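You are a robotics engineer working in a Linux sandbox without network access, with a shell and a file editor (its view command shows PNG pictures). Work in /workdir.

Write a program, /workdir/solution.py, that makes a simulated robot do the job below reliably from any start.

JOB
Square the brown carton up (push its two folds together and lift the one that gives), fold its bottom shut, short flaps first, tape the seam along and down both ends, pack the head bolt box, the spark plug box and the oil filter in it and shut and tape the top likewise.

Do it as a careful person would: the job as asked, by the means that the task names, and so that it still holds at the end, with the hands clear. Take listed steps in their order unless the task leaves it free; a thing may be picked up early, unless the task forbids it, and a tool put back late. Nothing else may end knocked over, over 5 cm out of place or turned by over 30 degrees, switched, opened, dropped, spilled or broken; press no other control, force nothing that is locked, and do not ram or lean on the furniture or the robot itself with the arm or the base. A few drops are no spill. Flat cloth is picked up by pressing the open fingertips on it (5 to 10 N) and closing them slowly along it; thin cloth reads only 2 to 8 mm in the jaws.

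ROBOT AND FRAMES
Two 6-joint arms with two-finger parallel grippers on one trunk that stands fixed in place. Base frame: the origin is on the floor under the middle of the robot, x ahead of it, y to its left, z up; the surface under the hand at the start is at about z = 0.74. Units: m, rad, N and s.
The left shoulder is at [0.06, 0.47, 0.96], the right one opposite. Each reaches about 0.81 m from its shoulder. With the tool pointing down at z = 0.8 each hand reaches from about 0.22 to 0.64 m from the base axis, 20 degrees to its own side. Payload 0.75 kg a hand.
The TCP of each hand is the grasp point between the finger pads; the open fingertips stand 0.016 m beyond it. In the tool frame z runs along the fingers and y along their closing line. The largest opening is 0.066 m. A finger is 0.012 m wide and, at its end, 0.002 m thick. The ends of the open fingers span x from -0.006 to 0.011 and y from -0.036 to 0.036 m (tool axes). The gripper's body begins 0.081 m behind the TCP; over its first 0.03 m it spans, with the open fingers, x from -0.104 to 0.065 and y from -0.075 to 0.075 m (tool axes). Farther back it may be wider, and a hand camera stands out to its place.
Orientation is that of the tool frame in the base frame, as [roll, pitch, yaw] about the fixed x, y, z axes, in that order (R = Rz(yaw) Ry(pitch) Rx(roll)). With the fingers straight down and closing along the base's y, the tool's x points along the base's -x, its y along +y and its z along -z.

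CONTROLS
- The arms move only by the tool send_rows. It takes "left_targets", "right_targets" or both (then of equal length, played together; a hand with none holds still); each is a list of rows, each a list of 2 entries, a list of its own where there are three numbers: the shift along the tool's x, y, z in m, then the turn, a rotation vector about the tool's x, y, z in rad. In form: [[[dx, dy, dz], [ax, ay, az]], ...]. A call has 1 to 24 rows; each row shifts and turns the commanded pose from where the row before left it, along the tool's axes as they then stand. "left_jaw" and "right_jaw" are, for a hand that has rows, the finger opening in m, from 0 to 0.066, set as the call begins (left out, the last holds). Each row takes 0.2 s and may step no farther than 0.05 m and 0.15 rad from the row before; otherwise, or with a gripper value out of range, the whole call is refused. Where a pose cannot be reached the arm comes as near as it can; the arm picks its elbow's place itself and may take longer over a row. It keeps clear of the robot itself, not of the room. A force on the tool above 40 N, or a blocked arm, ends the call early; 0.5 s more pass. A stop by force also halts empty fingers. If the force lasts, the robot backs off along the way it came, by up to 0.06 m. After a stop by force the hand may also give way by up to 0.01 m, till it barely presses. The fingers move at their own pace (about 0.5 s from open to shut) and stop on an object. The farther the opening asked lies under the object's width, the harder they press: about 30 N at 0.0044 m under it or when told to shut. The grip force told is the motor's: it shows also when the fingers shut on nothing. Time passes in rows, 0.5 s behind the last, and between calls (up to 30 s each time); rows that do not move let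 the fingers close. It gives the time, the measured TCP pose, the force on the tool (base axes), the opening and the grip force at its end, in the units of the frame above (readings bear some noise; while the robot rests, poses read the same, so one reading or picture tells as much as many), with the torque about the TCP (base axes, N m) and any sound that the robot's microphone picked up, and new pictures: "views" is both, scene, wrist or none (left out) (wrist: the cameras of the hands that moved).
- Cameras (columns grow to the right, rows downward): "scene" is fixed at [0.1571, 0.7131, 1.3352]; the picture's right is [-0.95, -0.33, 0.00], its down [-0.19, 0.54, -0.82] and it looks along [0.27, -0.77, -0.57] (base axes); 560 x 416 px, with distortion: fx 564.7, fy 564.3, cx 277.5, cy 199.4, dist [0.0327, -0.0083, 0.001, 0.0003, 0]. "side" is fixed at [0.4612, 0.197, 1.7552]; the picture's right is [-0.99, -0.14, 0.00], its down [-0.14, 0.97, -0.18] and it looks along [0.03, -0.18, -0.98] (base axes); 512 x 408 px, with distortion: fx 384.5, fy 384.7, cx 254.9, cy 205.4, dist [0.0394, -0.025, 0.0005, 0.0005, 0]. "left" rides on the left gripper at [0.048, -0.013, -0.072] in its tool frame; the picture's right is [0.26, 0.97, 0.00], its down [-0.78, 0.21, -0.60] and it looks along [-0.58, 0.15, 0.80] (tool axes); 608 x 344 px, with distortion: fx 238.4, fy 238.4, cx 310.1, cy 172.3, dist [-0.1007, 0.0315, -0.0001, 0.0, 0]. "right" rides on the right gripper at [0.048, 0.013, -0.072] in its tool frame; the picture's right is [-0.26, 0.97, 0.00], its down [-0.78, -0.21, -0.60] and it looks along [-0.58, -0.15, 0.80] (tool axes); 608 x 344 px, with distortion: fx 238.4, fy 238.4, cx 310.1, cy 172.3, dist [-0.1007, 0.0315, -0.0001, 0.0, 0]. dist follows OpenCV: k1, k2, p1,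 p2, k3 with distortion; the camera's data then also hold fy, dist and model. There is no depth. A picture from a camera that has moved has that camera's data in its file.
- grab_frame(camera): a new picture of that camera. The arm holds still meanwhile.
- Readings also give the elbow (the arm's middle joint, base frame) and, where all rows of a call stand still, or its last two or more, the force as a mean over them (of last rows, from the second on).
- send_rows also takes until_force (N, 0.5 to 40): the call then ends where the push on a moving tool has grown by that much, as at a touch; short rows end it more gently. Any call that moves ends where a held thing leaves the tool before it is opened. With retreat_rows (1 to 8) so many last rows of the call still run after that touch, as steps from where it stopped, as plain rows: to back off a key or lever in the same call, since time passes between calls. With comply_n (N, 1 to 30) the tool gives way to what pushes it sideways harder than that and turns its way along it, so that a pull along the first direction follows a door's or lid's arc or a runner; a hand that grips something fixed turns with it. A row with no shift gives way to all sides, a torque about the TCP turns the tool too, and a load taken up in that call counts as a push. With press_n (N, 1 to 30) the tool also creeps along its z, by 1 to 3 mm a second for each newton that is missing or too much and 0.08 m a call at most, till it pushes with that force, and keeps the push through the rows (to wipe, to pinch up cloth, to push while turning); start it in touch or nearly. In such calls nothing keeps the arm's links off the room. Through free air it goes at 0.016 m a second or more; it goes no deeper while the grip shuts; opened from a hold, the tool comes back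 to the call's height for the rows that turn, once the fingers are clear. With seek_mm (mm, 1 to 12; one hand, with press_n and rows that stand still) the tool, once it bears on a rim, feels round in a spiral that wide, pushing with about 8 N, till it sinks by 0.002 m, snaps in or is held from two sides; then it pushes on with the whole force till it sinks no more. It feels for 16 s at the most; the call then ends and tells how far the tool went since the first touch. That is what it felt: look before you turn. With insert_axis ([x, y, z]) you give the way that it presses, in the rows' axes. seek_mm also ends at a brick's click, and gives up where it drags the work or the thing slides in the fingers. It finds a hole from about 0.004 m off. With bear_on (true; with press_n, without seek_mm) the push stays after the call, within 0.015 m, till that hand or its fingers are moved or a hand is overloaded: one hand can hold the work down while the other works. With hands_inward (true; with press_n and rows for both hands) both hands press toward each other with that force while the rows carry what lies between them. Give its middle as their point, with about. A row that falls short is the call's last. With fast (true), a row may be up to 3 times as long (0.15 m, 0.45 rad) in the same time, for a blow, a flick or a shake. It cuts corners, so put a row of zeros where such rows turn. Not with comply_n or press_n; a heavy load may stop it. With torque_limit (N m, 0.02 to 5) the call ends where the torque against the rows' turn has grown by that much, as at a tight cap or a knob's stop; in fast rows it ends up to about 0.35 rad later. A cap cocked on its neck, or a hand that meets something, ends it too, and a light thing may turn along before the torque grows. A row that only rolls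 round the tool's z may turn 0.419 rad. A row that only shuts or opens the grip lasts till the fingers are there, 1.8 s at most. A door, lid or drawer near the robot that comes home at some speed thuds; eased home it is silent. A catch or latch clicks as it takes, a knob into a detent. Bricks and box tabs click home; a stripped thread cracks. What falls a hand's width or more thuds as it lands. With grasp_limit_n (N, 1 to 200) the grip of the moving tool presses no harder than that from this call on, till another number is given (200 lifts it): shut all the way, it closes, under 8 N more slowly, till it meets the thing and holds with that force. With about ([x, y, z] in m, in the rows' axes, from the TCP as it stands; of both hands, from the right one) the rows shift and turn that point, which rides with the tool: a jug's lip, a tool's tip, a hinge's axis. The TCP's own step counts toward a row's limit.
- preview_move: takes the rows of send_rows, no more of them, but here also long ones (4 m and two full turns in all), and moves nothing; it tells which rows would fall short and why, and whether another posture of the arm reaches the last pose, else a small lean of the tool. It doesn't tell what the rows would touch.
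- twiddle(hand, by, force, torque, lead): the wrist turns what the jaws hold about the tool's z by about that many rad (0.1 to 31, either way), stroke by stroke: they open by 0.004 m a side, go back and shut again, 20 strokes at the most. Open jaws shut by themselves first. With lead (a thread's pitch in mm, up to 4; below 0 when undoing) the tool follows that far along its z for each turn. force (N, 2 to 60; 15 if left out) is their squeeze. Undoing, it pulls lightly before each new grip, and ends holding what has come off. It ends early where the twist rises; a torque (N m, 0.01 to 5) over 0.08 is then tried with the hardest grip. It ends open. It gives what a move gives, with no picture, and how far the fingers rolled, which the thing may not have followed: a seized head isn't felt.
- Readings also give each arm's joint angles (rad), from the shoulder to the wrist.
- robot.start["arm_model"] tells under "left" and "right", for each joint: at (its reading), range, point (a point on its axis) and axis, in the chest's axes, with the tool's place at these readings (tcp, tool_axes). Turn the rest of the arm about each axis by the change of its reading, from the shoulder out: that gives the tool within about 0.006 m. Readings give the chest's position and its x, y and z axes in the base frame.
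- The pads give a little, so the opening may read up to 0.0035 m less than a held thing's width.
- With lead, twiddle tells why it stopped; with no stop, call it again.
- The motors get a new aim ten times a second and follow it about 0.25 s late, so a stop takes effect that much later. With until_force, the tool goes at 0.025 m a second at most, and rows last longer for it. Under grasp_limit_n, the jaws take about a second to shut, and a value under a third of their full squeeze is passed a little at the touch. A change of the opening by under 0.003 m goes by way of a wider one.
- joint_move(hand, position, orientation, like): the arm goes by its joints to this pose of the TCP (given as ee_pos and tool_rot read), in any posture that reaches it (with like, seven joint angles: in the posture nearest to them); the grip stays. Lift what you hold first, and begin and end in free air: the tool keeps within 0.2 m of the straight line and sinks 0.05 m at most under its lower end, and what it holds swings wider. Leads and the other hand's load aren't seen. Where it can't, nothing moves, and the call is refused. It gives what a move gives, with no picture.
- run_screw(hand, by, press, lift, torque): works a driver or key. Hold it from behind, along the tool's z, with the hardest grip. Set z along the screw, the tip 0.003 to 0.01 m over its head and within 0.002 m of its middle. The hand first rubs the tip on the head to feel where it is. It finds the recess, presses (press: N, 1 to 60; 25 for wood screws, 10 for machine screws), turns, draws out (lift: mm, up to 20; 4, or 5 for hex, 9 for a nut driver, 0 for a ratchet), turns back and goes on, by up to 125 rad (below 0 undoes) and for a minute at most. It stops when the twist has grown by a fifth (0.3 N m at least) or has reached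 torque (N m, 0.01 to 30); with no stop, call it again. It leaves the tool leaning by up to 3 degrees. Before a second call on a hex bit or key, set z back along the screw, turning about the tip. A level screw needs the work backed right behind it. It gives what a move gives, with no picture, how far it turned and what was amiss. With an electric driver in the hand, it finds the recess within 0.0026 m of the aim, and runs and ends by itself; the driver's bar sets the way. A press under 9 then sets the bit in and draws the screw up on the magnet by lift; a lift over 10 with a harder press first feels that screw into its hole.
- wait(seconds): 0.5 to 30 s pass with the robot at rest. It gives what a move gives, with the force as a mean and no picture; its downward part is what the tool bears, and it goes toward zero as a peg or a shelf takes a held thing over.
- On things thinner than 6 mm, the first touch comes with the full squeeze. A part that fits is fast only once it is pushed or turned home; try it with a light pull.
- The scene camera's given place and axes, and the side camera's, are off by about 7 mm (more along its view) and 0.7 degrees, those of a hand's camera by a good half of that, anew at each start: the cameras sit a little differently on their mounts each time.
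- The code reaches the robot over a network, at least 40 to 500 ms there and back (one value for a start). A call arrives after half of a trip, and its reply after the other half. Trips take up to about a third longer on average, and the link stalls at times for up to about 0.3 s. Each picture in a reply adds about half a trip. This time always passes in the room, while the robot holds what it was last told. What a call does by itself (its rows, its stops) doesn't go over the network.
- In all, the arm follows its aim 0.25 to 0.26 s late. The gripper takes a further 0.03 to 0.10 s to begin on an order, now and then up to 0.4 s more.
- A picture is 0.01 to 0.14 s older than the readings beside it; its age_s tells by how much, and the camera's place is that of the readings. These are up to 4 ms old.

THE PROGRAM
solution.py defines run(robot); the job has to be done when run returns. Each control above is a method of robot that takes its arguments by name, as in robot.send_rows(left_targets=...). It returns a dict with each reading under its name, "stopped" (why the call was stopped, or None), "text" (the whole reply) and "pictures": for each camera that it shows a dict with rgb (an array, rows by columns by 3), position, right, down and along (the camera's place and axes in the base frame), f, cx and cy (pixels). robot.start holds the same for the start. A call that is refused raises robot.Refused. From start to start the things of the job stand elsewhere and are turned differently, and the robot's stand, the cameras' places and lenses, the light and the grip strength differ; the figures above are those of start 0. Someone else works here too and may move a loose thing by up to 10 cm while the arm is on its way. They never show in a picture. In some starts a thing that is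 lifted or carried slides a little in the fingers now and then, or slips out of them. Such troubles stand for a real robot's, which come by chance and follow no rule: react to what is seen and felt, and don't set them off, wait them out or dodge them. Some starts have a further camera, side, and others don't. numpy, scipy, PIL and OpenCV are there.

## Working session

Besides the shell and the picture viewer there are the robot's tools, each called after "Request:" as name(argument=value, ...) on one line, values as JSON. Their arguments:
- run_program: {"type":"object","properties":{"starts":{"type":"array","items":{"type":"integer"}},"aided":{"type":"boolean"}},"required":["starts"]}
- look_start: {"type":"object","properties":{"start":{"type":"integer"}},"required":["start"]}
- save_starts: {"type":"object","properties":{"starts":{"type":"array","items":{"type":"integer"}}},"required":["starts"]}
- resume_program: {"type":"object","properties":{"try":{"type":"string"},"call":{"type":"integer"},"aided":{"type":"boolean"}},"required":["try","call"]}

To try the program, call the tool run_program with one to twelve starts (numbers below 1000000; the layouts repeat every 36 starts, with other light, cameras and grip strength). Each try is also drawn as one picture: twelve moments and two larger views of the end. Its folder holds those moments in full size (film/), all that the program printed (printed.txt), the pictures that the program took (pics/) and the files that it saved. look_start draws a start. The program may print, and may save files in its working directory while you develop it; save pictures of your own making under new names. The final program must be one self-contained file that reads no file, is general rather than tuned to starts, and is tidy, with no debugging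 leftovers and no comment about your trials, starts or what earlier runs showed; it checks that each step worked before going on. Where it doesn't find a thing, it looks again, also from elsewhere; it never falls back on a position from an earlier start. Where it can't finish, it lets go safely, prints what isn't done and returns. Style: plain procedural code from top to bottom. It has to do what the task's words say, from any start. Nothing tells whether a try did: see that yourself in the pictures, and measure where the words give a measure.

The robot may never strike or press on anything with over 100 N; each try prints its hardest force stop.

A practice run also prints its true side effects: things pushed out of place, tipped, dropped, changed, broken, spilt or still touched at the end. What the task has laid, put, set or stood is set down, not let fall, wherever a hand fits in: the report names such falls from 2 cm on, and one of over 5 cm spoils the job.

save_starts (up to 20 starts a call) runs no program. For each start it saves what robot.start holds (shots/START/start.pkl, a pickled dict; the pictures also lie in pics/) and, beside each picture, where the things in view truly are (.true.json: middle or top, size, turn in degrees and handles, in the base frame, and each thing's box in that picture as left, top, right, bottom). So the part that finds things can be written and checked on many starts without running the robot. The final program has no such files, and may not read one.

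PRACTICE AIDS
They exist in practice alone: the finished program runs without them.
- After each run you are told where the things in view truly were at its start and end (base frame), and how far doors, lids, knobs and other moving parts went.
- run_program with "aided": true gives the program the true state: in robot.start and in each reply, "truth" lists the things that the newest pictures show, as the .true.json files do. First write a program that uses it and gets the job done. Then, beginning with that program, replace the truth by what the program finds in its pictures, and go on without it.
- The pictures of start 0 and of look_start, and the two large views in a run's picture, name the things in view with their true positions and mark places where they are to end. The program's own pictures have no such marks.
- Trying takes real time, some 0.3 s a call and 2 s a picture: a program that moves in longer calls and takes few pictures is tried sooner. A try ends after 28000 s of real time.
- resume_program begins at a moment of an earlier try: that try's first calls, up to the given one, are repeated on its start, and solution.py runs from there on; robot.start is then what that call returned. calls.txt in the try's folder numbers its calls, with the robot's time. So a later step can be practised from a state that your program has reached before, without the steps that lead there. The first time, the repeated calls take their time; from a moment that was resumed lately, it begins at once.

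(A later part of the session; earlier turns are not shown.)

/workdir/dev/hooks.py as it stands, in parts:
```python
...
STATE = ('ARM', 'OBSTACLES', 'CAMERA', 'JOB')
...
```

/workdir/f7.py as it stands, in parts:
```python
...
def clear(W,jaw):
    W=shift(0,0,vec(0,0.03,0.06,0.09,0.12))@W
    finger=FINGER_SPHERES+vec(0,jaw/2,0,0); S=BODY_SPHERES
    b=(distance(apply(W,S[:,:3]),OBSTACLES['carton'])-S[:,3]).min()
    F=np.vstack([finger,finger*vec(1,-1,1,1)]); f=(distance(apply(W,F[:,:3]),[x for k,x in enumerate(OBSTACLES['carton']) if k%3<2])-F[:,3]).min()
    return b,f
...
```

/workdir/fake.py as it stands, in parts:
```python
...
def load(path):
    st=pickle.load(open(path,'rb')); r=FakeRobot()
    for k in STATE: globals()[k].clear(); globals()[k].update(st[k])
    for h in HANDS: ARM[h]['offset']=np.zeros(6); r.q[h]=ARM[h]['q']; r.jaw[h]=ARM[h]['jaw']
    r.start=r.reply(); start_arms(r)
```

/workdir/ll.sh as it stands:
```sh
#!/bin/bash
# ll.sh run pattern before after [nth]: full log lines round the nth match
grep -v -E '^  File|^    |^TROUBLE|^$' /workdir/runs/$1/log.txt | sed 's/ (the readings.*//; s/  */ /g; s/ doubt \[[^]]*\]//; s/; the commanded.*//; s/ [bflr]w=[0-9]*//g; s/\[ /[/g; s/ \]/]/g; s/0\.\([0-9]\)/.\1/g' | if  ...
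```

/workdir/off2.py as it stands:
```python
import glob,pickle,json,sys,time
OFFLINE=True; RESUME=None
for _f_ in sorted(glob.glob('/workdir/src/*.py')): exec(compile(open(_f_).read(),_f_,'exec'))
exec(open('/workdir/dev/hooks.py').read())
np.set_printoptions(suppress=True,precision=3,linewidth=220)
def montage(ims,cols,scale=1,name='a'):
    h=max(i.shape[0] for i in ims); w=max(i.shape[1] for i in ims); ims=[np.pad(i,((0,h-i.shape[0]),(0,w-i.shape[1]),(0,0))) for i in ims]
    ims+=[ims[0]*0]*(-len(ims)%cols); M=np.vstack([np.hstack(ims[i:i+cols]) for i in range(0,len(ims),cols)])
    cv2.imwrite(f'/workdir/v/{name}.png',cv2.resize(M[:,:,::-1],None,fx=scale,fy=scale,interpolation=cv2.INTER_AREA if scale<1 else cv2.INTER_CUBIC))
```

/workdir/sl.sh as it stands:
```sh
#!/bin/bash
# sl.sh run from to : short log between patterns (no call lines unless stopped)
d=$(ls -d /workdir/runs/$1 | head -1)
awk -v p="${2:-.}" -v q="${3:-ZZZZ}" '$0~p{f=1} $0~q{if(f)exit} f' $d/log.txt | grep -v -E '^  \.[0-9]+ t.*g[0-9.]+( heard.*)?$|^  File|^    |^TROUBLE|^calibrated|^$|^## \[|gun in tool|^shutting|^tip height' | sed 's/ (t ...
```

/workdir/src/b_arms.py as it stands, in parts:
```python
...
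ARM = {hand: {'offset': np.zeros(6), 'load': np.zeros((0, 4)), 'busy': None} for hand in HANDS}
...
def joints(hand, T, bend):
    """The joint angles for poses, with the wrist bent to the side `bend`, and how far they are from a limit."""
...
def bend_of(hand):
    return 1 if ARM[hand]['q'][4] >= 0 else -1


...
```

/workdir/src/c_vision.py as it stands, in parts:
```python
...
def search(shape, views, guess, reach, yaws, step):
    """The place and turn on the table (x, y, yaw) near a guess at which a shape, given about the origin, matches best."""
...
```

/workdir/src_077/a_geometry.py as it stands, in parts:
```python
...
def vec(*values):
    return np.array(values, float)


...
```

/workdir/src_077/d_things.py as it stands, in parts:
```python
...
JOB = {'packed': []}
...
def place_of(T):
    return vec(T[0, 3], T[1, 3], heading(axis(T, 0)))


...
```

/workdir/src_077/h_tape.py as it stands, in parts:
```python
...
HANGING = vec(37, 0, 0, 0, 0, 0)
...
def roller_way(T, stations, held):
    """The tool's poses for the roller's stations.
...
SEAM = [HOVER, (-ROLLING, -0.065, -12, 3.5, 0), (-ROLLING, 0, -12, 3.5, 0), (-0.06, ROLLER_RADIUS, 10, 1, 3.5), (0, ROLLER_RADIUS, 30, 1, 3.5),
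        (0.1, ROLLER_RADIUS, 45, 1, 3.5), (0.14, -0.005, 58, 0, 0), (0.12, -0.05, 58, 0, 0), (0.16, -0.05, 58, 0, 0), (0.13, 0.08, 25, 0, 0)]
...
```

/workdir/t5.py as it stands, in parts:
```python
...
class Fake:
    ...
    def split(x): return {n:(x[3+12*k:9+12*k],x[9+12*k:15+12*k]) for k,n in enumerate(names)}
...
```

```bash
cd /workdir && NB=1 W=150 ./sl.sh 080_start40 'MARK s8' 'MARK gun9' | grep -v -E '^CHECK|^THING|^LAST' | head -32; for s in 36 66 37 48 57; do echo == $s;  NB=1 W=110 ./sl.sh 080_start$s 'MARK s8' 'MARK gun9' | grep -E '^## (raised|shut)|^CARTON|MARK longs|^!!' | head -9; done
```

```text
MARK s8 698 real 2294 s cpu 97
place [ 0.41 -0.17 -42. ] 0.3671 80
approach {left:(0.2171 (30 0)) right:(0.2472 (40 0))}
gripped 0.004263 0.007127
## carried (0.469 -0.121 0.792) -42 90 bT=-67 fT=0 lT=0 rT=0
## set 1 (0.469 -0.121 0.792) -42 90 bT=-67 fT=0 lT=0 rT=0
CARTON [ 0.409 -0.179 -41.535 88.619 1.138 0.952 -66.088 0.809] share 0.9847 fits 2
## (0.468 -0.12 0.792) -42 90 bT=-67 fT=0 lT=0 rT=0
place None 0.5483 301
approach {left:(1 (90)) right:(1 (90))}
## pinched [136, 161] (0.47 -0.123 0.792) -43 90 bT=-66 fT=0 lT=134 rT=158
## pinched [139, 161] (0.47 -0.124 0.792) -43 90 bT=-66 fT=0 lT=136 rT=158
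## pinched [151, 161] (0.471 -0.125 0.792) -43 90 bT=-66 fT=0 lT=154 rT=158
## pinched [151, 161] (0.471 -0.125 0.792) -43 90 bT=-66 fT=0 lT=154 rT=158
CARTON [ 0.401 -0.174 -42.56 89.373 91.883 93.729 -68.496 -1.544] share 0.8776 fits 2
## (0.462 -0.115 0.792) -43 90 bT=-66 fT=0 lT=95 rT=96
place None 0.6396 0
approach {left:(0.9251 (-20 42 90)) right:(1 (-20 42 90))}
## raised (0.464 -0.114 0.792) -43 90 bT=-5 fT=0 lT=95 rT=96
## shut (0.418 -0.15 0.792) -36 90 bT=90 fT=3 lT=95 rT=95
CARTON [ 0.363 -0.214 -35.654 88.638 96.12 95.81 61.881 1.283] share 0.9291 fits 3
## (0.417 -0.15 0.792) -36 90 bT=45 fT=1 lT=95 rT=95
place None 0.3583 301
MARK longs9 781 real 2565 s cpu 105
approach {right:(0.9356 (-3 0.17 1))}
## gripped (0.417 -0.15 0.792) -36 90 bT=45 fT=1 lT=95 rT=95
## hover (0.417 -0.15 0.792) -36 90 bT=45 fT=1 lT=95 rT=95
== 36
!! the carton has been moved
CARTON [ 0.408 -0.189 -98.759 92.582 1.218 -1.434 -68.728 -0.662] share 0.858 fits 2
CARTON [ 0.411 -0.175 -44.128 92.132 2.237 0.182 -68.679 0.389] share 0.9772 fits 2
CARTON [ 0.408 -0.174 -45.496 92.932 87.666 88.349 -68.756 -1.608] share 0.9109 fits 2
## raised (0.461 -0.11 0.792) -45 90 bT=-4 fT=1 lT=90 rT=95
## shut (0.412 -0.144 0.792) -37 90 bT=90 fT=4 lT=91 rT=95
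CARTON [ 0.37 -0.21 -37.254 91.569 96.232 87.626 44.528 3.087] share 0.8852 fits 3
MARK longs9 652 real 2268 s cpu 94
== 66
CARTON [ 0.406 -0.182 -44.546 91.189 0.07 0.037 -67.051 -1.484] share 0.8855 fits 2
CARTON [ 0.404 -0.182 -45.265 92.401 83.478 42.326 -67.703 -1.958] share 0.8311 fits 8
!! the short flaps do not stay down
CARTON [ 0.404 -0.182 -45.274 92.419 79.205 41.91 -68.019 -2.547] share 0.8409 fits 8
CARTON [ 0.392 -0.173 -42.729 91.752 78.091 51.924 -68.897 -0.872] share 0.83 fits 8
CARTON [ 0.391 -0.174 -43.782 92.442 86.995 89.075 -67.503 -2.068] share 0.8031 fits 8
## raised (0.447 -0.11 0.792) -44 90 bT=-6 fT=1 lT=90 rT=98
## shut (0.4 -0.146 0.792) -37 90 bT=90 fT=4 lT=92 rT=98
CARTON [ 0.353 -0.212 -37.052 92.006 93.727 90.971 44.373 1.393] share 0.8654 fits 3
== 37
CARTON [ 0.386 -0.181 -45.309 93.296 0.997 0.219 -66.655 -0.193] share 0.7577 fits 8
CARTON [ 0.386 -0.181 -45.867 92.723 95.085 99.66 -67.467 -1.08 ] share 0.8409 fits 8
## raised (0.444 -0.123 0.792) -46 90 bT=-3 fT=0 lT=90 rT=97
## shut (0.393 -0.154 0.792) -37 90 bT=90 fT=3 lT=91 rT=97
CARTON [ 0.347 -0.217 -36.365 91.613 99.456 100.972 43.18 2.856] share 0.8169 fits 8
MARK longs9 671 real 2268 s cpu 108
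== 48
CARTON [ 0.403 -0.184 -45.466 91.607 -0.569 -0.123 -63.076 -1.058] share 0.9044 fits 2
CARTON [ 0.391 -0.173 -42.932 91.524 0.253 -0.063 -64.375 -0.716] share 0.9147 fits 2
CARTON [ 0.388 -0.172 -43.925 92.71 78.729 97.237 -64.435 -1.057] share 0.9666 fits 2
## raised (0.454 -0.112 0.792) -45 90 bT=-6 fT=0 lT=90 rT=98
## shut (0.405 -0.147 0.792) -38 90 bT=90 fT=1 lT=91 rT=98
CARTON [ 0.35 -0.207 -38.016 92.224 82.067 96.578 -20.502 2.322] share 0.8585 fits 2
MARK longs9 685 real 2355 s cpu 96
== 57
CARTON [ 0.385 -0.182 -45.919 93.701 -0.417 1.769 -70.176 -0.755] share 0.8867 fits 2
CARTON [ 0.384 -0.182 -46.341 92.933 79.829 95.001 -71.096 -0.096] share 0.9717 fits 2
## raised (0.446 -0.117 0.792) -46 90 bT=-4 fT=3 lT=90 rT=98
## shut (0.398 -0.15 0.792) -39 90 bT=90 fT=6 lT=91 rT=98
CARTON [ 0.341 -0.216 -37.159 92.127 82.548 92.503 43.029 2.966] share 0.9516 fits 3
MARK longs9 650 real 1938 s cpu 104
```

```bash
cd /workdir && NB=1 W=130 ./sl.sh 080_start66 'MARK s8' 'MARK gun9' | grep -E '^## |^CARTON' | sed -n '8,14p'; echo B; ./ll.sh 080_start45 'blocked' 6 0; ./ll.sh 080_start64 'blocked' 4 0; ./ll.sh 080_start39 'force on the' 3 0; echo C; NB= ./ll.sh 080_start38 'cannot follow' 6 0;  ./ll.sh 080_start53 'cannot follow' 5 0; for s in 38 53; do grep -A16 TROUBLE runs/080_start$s/log.txt | grep File | head -5 | sed 's/.*line//' | tr '\n' ' '; done
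```

```text
## pinched [155, 161] (0.459 -0.122 0.792) -45 90 bT=-69 fT=-1 lT=149 rT=161
CARTON [ 0.404 -0.182 -45.265 92.401 83.478 42.326 -67.703 -1.958] share 0.8311 fits 8
## (0.459 -0.121 0.792) -45 90 bT=-69 fT=0 lT=90 rT=98
CARTON [ 0.404 -0.182 -45.274 92.419 79.205 41.91 -68.019 -2.547] share 0.8409 fits 8
## (0.459 -0.121 0.792) -45 90 bT=-69 fT=0 lT=90 rT=98
## carried (0.446 -0.114 0.792) -43 90 fT=0 lT=90 rT=98
## set 1 (0.446 -0.114 0.792) -43 90 fT=0 lT=90 rT=98
B
 .480 t890 l [.63 .114 .77] e[1 -1 2] r[0 0 0] F[8 -7 5] g66.1
 .481 t891 l [.629 .114 .77] e[0 -1 2] r[0 0 0] F[3 -4 6] g66.1
 .482 t891 l [.629 .113 .768] e[0 -2 0] r[0 -1 -1] F[14 -13 7] g66.1
 .483 t893 l [.628 .115 .767] e[-1 2 -2] r[0 0 0] F[4 -6 9] g42.6
PART head left gripped (.641 .114 .763) 177 1 in tool [-6. -1. 9.] in carton [-370. 208. -29.] gap 42.6
 .486 t895 l [.627 .116 .767] e[-2 1 -2] r[1 0 0] F[-12 8 6] g41.8
 .487 t897 l [.613 .128 .769] e[218 149 -79] r[6 5 18] F[-1 -1 0] g41.0 stopped in row 8 (left hand): the arm was blocked
 .428 t850 l [.553 .026 .768] e[1 0 0] r[0 0 0] F[-11 12 4] g66.0
 .429 t852 l [.552 .026 .768] e[0 0 0] r[0 0 0] F[-10 11 4] g39.6
PART head left gripped (.562 .025 .763) 167 0 in tool [-4. -0. 9.] in carton [-215. 190. -29.] gap 39.6
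 .432 t854 l [.552 .026 .768] e[0 0 0] r[0 0 0] F[13 -16 -7] g39.6
 .433 t856 l [.542 .037 .77] e[197 36 -78] r[4 4 -13] F[4 -5 -3] g39.6 stopped in row 7 (left hand): the arm was blocked
 .675 t1227 l [.343 -.145 .942] e[1 -1 -9] r[1 0 0] F[2 -3 4] g66.0
 .676 t1228 l [.341 -.144 .919] e[-1 -1 2] r[0 0 0] F[1 -3 4] g66.0
CHECK [.903 -.522 .16] share .6597
 .679 t1232 l [.328 -.169 .904] e[-14 -25 82] r[-5 -6 -5] F[0 1 -2] g66.0 stopped in row 13 (left hand): the force on the tool passed its limit at 40 N
C
 .284 t546 r [.193 .017 1.126] e[-2 1 2] r[-2 -3 1] F[2 -14 -2] g22.8 heard: rip
## [100. 12.5 45. 1. 3.5] (.343 -.207 .866) -41 90 bB=90 bT=1 fB=90 fT=0 lB=99 rB=97 rT=0
 gun in tool c [53. -31. 97.] h [10. -4. 17.] roller true [99. 11. 12.] model [121. 1. -4.] lean 47 model 41 -38 90
 .286 t548 r [.168 .039 1.108] e[-4 3 -4] r[-2 -3 1] F[3 -17 -7] g22.8
## [113. 12.5 50. 1. 2.5] (.343 -.207 .866) -41 90 bB=90 bT=1 fB=90 fT=0 lB=99 rB=97 rT=0
 gun in tool c [54. -31. 97.] h [11. -3. 17.] roller true [111. 10. 13.] model [133. -0. -6.] lean 54 model 47 -39 90
RuntimeError: the right arm cannot follow its way
## [-126.5 -68. -12. 3.1 0.] (.342 -.207 .866) -40 90 bB=90 bT=1 fB=90 fT=0 lB=96 lT=0 rB=99
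 gun in tool c [51. -27. 103.] h [10. -0. 22.] roller true [-127. -4. -76.] model [-102. -5. -61.] lean -11 model -18 139 90
 .261 t490 r [.553 -.292 1.135] e[6 -13 -2] r[-2 -2 0] F[-14 -7 -15] g23.2 heard: rip
## [-126.5 -25. -12. 3.1 -1.] (.342 -.207 .866) -40 90 bB=90 bT=1 fB=90 fT=0 lB=96 lT=0 rB=99
 gun in tool c [51. -28. 103.] h [9. -1. 22.] roller true [-126. -2. -30.] model [-101. -3. -15.] lean -12 model -18 138 90
RuntimeError: the right arm cannot follow its way
 2179, in attempt  2150, in shut_and_tape  1931, in tape_seam  1898, in lay_tape  1870, in tape_far_end  2179, in attempt  2150, in shut_and_tape  1931, in tape_seam  1896, in lay_tape  1849, in tape_near_end 
```

```bash
cd /workdir && ./ll.sh 080_start45 'blocked' 0 16 | grep -v Runtime | cut -c1-120;  ./ll.sh 080_start64 'blocked' 0 12 | grep -v Runtime | cut -c1-120; echo; ./ll.sh 080_start40 'PART head left gripped' 0 4;  ./ll.sh 080_start39 'PART head left gripped' 0 4; ./ll.sh 080_start66 'PART head left gripped' 0 3; for s in 45 64 40 39; do grep -B14 'PART head left gripped' runs/080_start$s/log.txt | grep approach | head -1; done; sed -n '486,489p' runs/080_start45/calls.txt
```

```text
 .487 t897 l [.613 .128 .769] e[218 149 -79] r[6 5 18] F[-1 -1 0] g41.0 stopped in row 8 (left hand): the arm was blocke
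 .488 t899 l [.601 .138 .776] e[-28 23 -72] r[8 11 0] F[-1 -1 -2] g41.0 stopped in row 8 (left hand): the arm was blocke
 .489 t901 l [.589 .146 .78] e[-40 31 -68] r[11 15 0] F[-3 2 -3] g41.0 stopped in row 7 (left hand): the arm was blocked
 .490 t904 l [.626 .116 .84] e[-3 1 -8] r[1 1 0] F[3 -2 1] g4.7
 .491 t904 l [.626 .117 .835] e[-3 2 -18] r[1 1 0] F[20 -16 -11] g4.7
 .492 t905 l [.626 .119 .835] e[-3 4 -18] r[1 1 0] F[12 -8 -17] g4.7
 .493 t907 l [.626 .115 .839] e[-3 0 -14] r[1 1 0] F[6 -4 -2] g4.7 stopped in row 1 (left hand): the arm was blocked
 .494 t908 l [.627 .118 .837] e[-2 3 -11] r[1 1 0] F[18 -13 -7] g4.7
 .495 t908 l [.626 .116 .84] e[-3 1 -13] r[1 1 0] F[2 0 -12] g4.7
 .496 t909 l [.628 .116 .841] e[-1 1 -12] r[1 1 0] F[14 -10 -13] g4.7
 .497 t910 l [.627 .116 .841] e[-1 1 -12] r[0 1 0] F[21 -15 -17] g4.7
 .498 t911 l [.627 .117 .841] e[-2 2 -13] r[1 1 0] F[6 -3 -2] g4.7 stopped in row 1 (left hand): the force on the tool p
 .433 t856 l [.542 .037 .77] e[197 36 -78] r[4 4 -13] F[4 -5 -3] g39.6 stopped in row 7 (left hand): the arm was blocked
 .434 t858 l [.531 .048 .771] e[-21 21 -77] r[8 7 0] F[-1 2 -2] g39.6 stopped in row 7 (left hand): the force on the too
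 .435 t860 l [.521 .058 .772] e[-31 32 -76] r[12 10 0] F[-2 1 -2] g39.6 stopped in row 7 (left hand): the arm was blocke
 .436 t863 l [.55 .03 .836] e[-2 3 -12] r[0 1 0] F[-13 14 -1] g39.6
 .437 t864 l [.551 .026 .849] e[-1 -1 -4] r[0 0 0] F[2 -1 -9] g39.6
 .438 t865 l [.553 .026 .852] e[0 0 -1] r[0 0 0] F[14 -18 -8] g39.6
 .439 t868 l [.554 .027 .786] e[2 0 6] r[0 0 0] F[-12 13 1] g39.6
 .440 t868 l [.554 .027 .783] e[2 0 6] r[0 0 0] F[-10 12 1] g39.6
 .441 t869 l [.555 .026 .783] e[3 0 9] r[0 0 0] F[-12 13 3] g39.6
PART head left down [15] (.562 .025 .779) 167 14 in tool [-3. -1. 7.] in carton [-215. 190. -13.] gap 39.6

PART head left gripped (.602 .082 .763) -139 0 in tool [-1. 8. 14.] in carton [-291. 161. -29.] gap 51
 .536 t1088 l [.577 .08 .779] e[-4 -5 7] r[-2 0 2] F[16 -17 8] g45.0
 .537 t1094 l [.337 .013 .828] e[-7 0 -24] r[2 4 2] F[9 -18 -7] g42.0
 .538 t1095 l [.344 .011 .852] e[1 -1 0] r[0 0 0] F[8 -19 -6] g42.0
 .539 t1096 l [.344 .013 .853] e[0 1 0] r[0 0 0] F[8 -18 -6] g41.9
PART head left gripped (.62 .175 .763) -77 0 in tool [-4. -2. 14.] in carton [-415. 207. -29.] gap 42.8
 .412 t775 l [.62 .185 .772] e[-1 -1 2] r[0 0 -1] F[-21 6 7] g42.5
 .413 t780 l [.394 .049 .844] e[74 54 -6] r[1 -1 -17] F[-5 11 0] g4.0
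 .414 t782 l [.318 0. .841] e[-2 6 -9] r[2 -1 0] F[-4 14 -2] g4.0
 .415 t782 l [.32 -.004 .848] e[0 1 -2] r[0 0 0] F[-1 0 -10] g4.0
PART head left gripped (.583 .197 .763) -158 0 in tool [-0. -0. 7.] in carton [-451. 144. -29.] gap 39.5
 .428 t951 l [.58 .192 .769] e[1 -1 -1] r[0 0 0] F[-1 2 0] g39.5
 .429 t957 l [.395 .072 .843] e[59 46 -8] r[1 0 28] F[7 -6 -9] g39.5
 .430 t959 l [.337 .029 .846] e[0 2 -4] r[1 -1 0] F[-6 9 -2] g39.5
486 895.3 s send_rows
487 897.3 s send_rows
488 899.4 s send_rows
489 901.3 s send_rows
```

```bash
cd /workdir && for s in 38 53 39 40 45 48 59 37 57 64 36 66; do echo -n "$s: "; grep HELD runs/080_start$s/log.txt | head -2 | sed 's/HELD \[ *//; s/\].*\] / s/; s/\(\.[0-9]\)[0-9]*/\1/g; s/  */ /g' | tr '\n' '|'; echo; done; cat > f8.py <<'E'
exec(open('/workdir/fake.py').read())
import re
for s in (38,53):
    st=pickle.load(open(f'runs/080_start{s}/mark_gun3.pkl','rb'))
    for k in STATE: globals()[k].clear(); globals()[k].update(st[k])
    T=JOB['carton']; print(s,place_of(T),ARM['right']['offset'].round(3))
    H=[vec(*map(float,re.search(r'HELD \[(.*?)\]',l).group(1).split()))*vec(1,1,1,.001,.001,.001) for l in open(f'runs/080_start{s}/log.txt') if l.startswith('HELD')]
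    for h in (HANGING,H[0],H[1]):
        q,m=joints('right',roller_way(T,SEAM,h),bend_of('right')); print(h[:3],m.round(2)); 
    print(q.round(2)[[2,5,6,7,8]])
E
python3 f8.py
```

```text
38: 29.1 2.8 -0.3 0.3 0.2 -2.7 s0.6 1|27.5 -0.1 4.0 1.6 -0.3 -3.0 s0.5 5|
53: 26.7 2.5 -0.1 2.0 -1.4 0.7 s0.6 1|27.0 2.9 5.7 0.8 -1.9 4.9 s0.6 1|
39: 39.5 0.7 -0.6 -3.5 -0.2 -1.2 s0.6 1|37.6 -3.5 -4.0 -0.2 -0.5 1.0 s0.5 5|
40: 51.9 2.3 0.5 -6.3 1.0 1.3 s0.6 1|72.6 1.0 -3.9 -8.6 1.1 -1.1 s0.5 5|
45: 43.7 1.0 -0.3 -3.4 -0.9 0.5 s0.7 1|47.5 -5.5 -1.7 -3.3 -0.9 4.7 s0.5 1|
48: 38.8 3.5 -0.1 2.7 0.4 -0.9 s0.5 1|36.2 -3.8 -3.6 2.4 0.5 1.0 s0.5 1|
59: 41.0 1.3 -1.0 2.8 -1.1 0.6 s0.6 1|38.8 -4.1 -5.3 4.7 -1.3 3.4 s0.6 1|
37: 48.5 -1.8 -0.2 -4.7 0.0 -0.6 s0.6 1|45.8 -5.6 -1.0 -6.5 0.0 1.6 s0.5 1|
57: 39.6 1.3 -0.4 -0.9 -1.4 0.7 s0.6 1|40.2 -1.7 -3.6 -1.4 -2.2 4.2 s0.4 5|
64: 38.7 0.8 -0.8 -3.0 -3.7 1.6 s0.6 1|46.3 -0.8 -5.2 -7.3 -4.7 4.6 s0.4 5|
36: 31.5 -0.2 -0.3 -0.0 0.6 -0.0 s0.6 1|27.9 -4.2 -6.7 1.5 1.1 2.2 s0.6 1|
66: 44.6 2.1 -0.4 -6.4 -1.7 -1.2 s0.7 1|48.5 -0.1 -3.4 -7.5 -3.0 4.6 s0.4 5|
38 [  0.392  -0.149 -40.451] [-0.016 -0.006  0.     0.05   0.019  0.007]
[37.  0.  0.] [0.56 0.82 0.53 0.96 0.98 0.68 0.42 0.56 0.41 0.31]
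[29.137  2.89  -0.393] [ 0.27  0.61  0.21  0.78  0.8   0.51  0.01  0.41 -0.02 -0.24]
[27.504 -0.13   4.052] [ 0.11  0.54  0.05  0.72  0.77  0.47 -0.21  0.4  -0.21 -0.28]
[[ 0.15  0.62  0.44  0.66  1.88 -0.33]
 [ 1.57  0.46  0.87 -0.74  1.71  0.42]
 [ 1.73  1.01  0.2  -1.12  2.    0.14]
 [ 1.71  0.77  0.8  -1.01  1.8   0.47]
 [ 1.76  1.08  0.2  -1.09  1.99  0.23]]
53 [  0.389  -0.175 -41.239] [ 0.    -0.011  0.007 -0.012 -0.003  0.001]
[37.  0.  0.] [0.62 0.84 0.59 1.03 0.99 0.69 0.46 0.56 0.48 0.47]
[26.785  2.577 -0.163] [ 0.25  0.6   0.18  0.77  0.75  0.47  0.17  0.37  0.16 -0.22]
[27.099  2.962  5.726] [ 0.11  0.52  0.09  0.73  0.77  0.52  0.21  0.42  0.23 -0.21]
[[ 0.08  0.59  0.49  0.72  1.92 -0.4 ]
 [ 1.57  0.36  1.   -0.69  1.68  0.42]
 [ 1.74  0.77  0.61 -1.    1.93  0.31]
 [ 1.72  0.66  0.96 -0.94  1.78  0.5 ]
 [ 1.77  0.84  0.63 -0.97  1.9   0.4 ]]
```

```bash
cd /workdir; wc -l src/*; cat src/g_flaps.py
```

```text
   121 src/a_geometry.py
   413 src/b_arms.py
   243 src/c_vision.py
   124 src/d_things.py
   254 src/e_looking.py
   335 src/f_carton.py
   157 src/g_flaps.py
   291 src/h_tape.py
   205 src/i_packing.py
    70 src/j_job.py
  2213 total

# ---------------------------------------------------------------- the flaps

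PINCH_JAW = 0.06
TAPING_PLACE = vec(0.39, -0.16, -42)
SPREADING_PLACE = vec(0.39, -0.09, -82)


def short_flap_way(hand, T, dip, spin):
    """The inner finger folds a short flap in, while the outer one comes down outside its wall."""
    angles = np.arange(0, 91, 10)
    radii = 0.06 - 0.028 * angles / 90
    inward = np.r_[-0.05, -0.025, radii * sin(angles) - 0.004 * cos(angles), 0.032]
    upward = np.r_[0.065, 0.06, radii * cos(angles) + 0.004 * sin(angles), -0.007]
    hinge = T @ turn('z', 90 - 90 * SIDE[hand]) @ shift(SHORT_HINGE)
    return fingertip(hinge @ shift(inward, 0, upward) @ pointing(0, dip, spin), np.sign(spin), PINCH_JAW)


def plan_short_flaps(T):
    return {hand: best(hand, lambda spin: short_flap_way(hand, T, 65, spin), [(0, 90), (0, -90)], PINCH_JAW, (), ('carton',)) for hand in HANDS}


def pinched_angle(hand):
    """How far a short flap is bent, by the inner fingertip's depth and its distance from the one outside the wall."""
    depth = (origin(JOB['carton']) + SHORT_HINGE - apply(where(hand), FINGER_END * EZ))[2] - opening(hand) / 2 * cos(65)
    return 97 + heading(vec(opening(hand) * sin(65) - CARD / 2, depth))


def fold_short_flaps():
    """Folds both short flaps in at once, and pinches their creases. They spring back by nearly half the angle."""
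    if JOB['upper'][:2].min() > 82:
        return
    bring_carton([taping_mark, lambda T: worst(plan_short_flaps(T)), lambda T: worst(plan_long_flaps(T))], TAPING_PLACE)
    plans = plan_short_flaps(JOB['carton'])
    approach(plans)
    glide(part_of(plans, 1, 2), 0.02)
    check_carton(*HANDS)
    press(part_of(plans, 2), 0.012)
    settle(*HANDS)
    for deeper in (0.003, 0.007, 0.011, 0.015):
        loose = [hand for hand in HANDS if deeper < 0.005 or pinched_angle(hand) < (146 if JOB['packed'] else 154)]
        for _ in range(2 * bool(loose)):
            set_jaws(dict.fromkeys(loose, 0.012))
        if loose:
            press({hand: [shift(-deeper * EZ) @ plans[hand]['way'][-1]] for hand in loose}, 0.003)
        dbg_truth('pinched %s' % [round(pinched_angle(hand)) for hand in HANDS])
    wait(20)
    resting_angles = [0.57 * pinched_angle(hand) for hand in HANDS]
    set_jaws(dict.fromkeys(HANDS, 0.05))
    glide({hand: [aim(hand, -0.12 * axis(aim(hand), 2))] for hand in HANDS}, 0.015)
    note_carton(JOB['carton'], JOB['square'], [*resting_angles, *JOB['upper'][2:]], JOB['lower'])
    withdraw(*HANDS)
    find_standing()
    if JOB['upper'][:2].min() < 78:
        raise RuntimeError('the short flaps do not stay down')


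def long_flap_way(hand, T, slant, dip, spin):
    """The shut fingers push a long flap shut, in step with the other. One that hangs outward is wedged up by its edge."""
    first = np.minimum(JOB['upper'][2:], 30)
    angles = np.maximum(np.r_[[first.min()] * 3, np.linspace(first.min(), 0, 4)[1:] * (first.min() < 0), np.linspace(max(first.min(), 0), 90, 12)[1:]],
                        first[int(hand == 'left')])
    bent = np.maximum(angles, 0)
    R = pointing(slant, dip, spin)
    normals = np.column_stack([0 * bent, cos(bent), sin(bent)])
    off = CARD / 2 + np.abs(normals @ R[:3, :2]) @ vec(0.006, 0.002) + np.r_[0.03, 0.024, np.zeros(len(angles) - 2)]
    short_of_edge = np.interp(angles, (-25, 5, 60, 90), (0.032, 0.0136, 0.0136, 0.0256))
    edges = FLAP * np.column_stack([0 * bent, -sin(angles), cos(angles)])
    tips = edges - short_of_edge[:, None] * np.column_stack([0 * bent, -sin(bent), cos(bent)]) + off[:, None] * normals
    tips[0, 2] += 0.07
    return fingertip(T @ turn('z', 90 - 90 * SIDE[hand]) @ shift(LONG_HINGE * vec(1, -1, 1) + tips) @ R)


def plan_long_flaps(T):
    options = [(abs(slant + 20) / 150 + (dip - 42) / 100, slant, dip, spin) for slant in (-20, -12, -32) for dip in (42, 52) for spin in (90, -90)]
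    return {hand: best(hand, lambda *choice: long_flap_way(hand, T, *choice), options, 0, (), ('carton',)) for hand in HANDS}


def fold_long_flaps():
    """Shuts both long flaps at once and holds them for a while. They spring half open again."""
    bring_carton([taping_mark, lambda T: worst(plan_long_flaps(T))], TAPING_PLACE)
    plans = plan_long_flaps(JOB['carton'])
    approach(plans)
    glide(part_of(plans, 1, 2), 0.02)
    check_carton(*HANDS)
    press(part_of(plans, 2, 6), 0.01)
    dbg_truth('raised')
    for first, last in ((6, 7), (7, 8), (8, 9), (9, 11), (11, 14), (14, 17)):
        press(part_of(plans, first, last), 0.012)
        dbg('shutting', (lag('right') - lag('left')) @ axis(JOB['carton'], 1))
        if (lag('right') - lag('left')) @ axis(JOB['carton'], 1) > 0.032:
            glide(part_of(plans, 1, 2), 0.015)
            note_carton(JOB['carton'], JOB['square'], [70, 70, *JOB['upper'][2:]], JOB['lower'])
            raise RuntimeError('the long flaps catch on the short ones')
    feel(dict.fromkeys(HANDS, -EZ), 0.02, 0.003, 0.002)
    dbg_truth('shut')
    wait(28)
    glide({hand: [way[-1], way[-3], way[-6], way[-6], shift(0.05 * EZ) @ way[-7]] for hand, way in part_of(plans, 0).items()}, 0.015)
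    note_carton(JOB['carton'], 90, [*JOB['upper'][:2], 53, 53], JOB['lower'])
    withdraw(*HANDS)
    find_standing()


def steadying_way(T, along, dip, spin):
    """The right hand's fingers come down astride the far long flap."""
    flap = T @ shift(LONG_HINGE * vec(1, -1, 1))
    grip = origin(turn('x', JOB['upper'][3]) @ shift(along, 0, FLAP - 0.033))
    return fingertip(flap @ shift(grip + np.outer((0.11, 0.06, 0, -0.006), EZ)) @ pointing(180, dip, spin))


def spreading_way(T, slant, dip):
    """The left hand's shut fingers push the near long flap outward from the inside, until it points below its hinge.

    While they push sideways they are sent farther, as both arms give.
    """
    angles = np.r_[0, 0, np.linspace(0, -114, 13)]
    R = pointing(np.interp(-angles, (0, 90), (-slant, 30 - slant)), dip, 90)
    tips = origin(turn('x', -angles) @ shift(0, 0.008 + np.r_[0.016, 0.016, np.zeros(13)], 0.055))
    tips[:, 1] -= np.interp(-angles, (0, 45, 114), (0, 0.016, 0.006))
    tips[0, 2] += 0.07
    return fingertip(T @ shift(LONG_HINGE + tips) @ R)


def plan_spreading(T):
    steadying = [(abs(along - 0.03) * 3 + abs(dip - 60) / 100, along, dip, spin) for along in (0.03, 0.055) for dip in (60, 45, 75) for spin in (0, 180)]
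    spreading = [(abs(slant - 20) / 150 + abs(dip - 60) / 100, slant, dip) for slant in (20, 10, 30) for dip in (60, 52, 68)]
    return {'right': best('right', lambda *choice: steadying_way(T, *choice), steadying, 0.04, (), ('carton',)),
            'left': best('left', lambda *choice: spreading_way(T, *choice), spreading, 0, (), ('carton',))}


def spread_near_flap():
    """Bends the near long flap outward, to make room for a hand in the carton, which is held by its far flap meanwhile."""
    for _ in range(3):
        if JOB['upper'][2] < -50:
            return
        bring_carton([lambda T: worst(plan_spreading(T))], SPREADING_PLACE)
        plans = plan_spreading(JOB['carton'])
        approach(plans)
        check_carton(*HANDS)
        glide(part_of(plans, 1, 2), 0.015)
        glide({'right': plans['right']['way'][2:3]}, 0.012)
        set_jaws({'right': 0})
        press({'right': plans['right']['way'][3:]})
        dbg_truth('steadied')
        way = plans['left']['way']
        press({'left': way[2:8]}, 0.01)
        dbg_reply(HANDS); dbg_truth('spreading')
        press({'left': way[8:]}, 0.01)
        settle('left')
        dbg_reply(HANDS); dbg_truth('spread')
        wait(20)
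        glide({'left': [*way[-2:6:-1], shift(0.07 * EZ) @ way[7]]}, 0.015)
        set_jaws({'right': 0.04})
        glide({'right': plans['right']['way'][1::-1]}, 0.015)
        note_carton(JOB['carton'], JOB['square'], [*JOB['upper'][:2], -65, JOB['upper'][3]], JOB['lower'])
        withdraw(*HANDS)
        find_standing()
```

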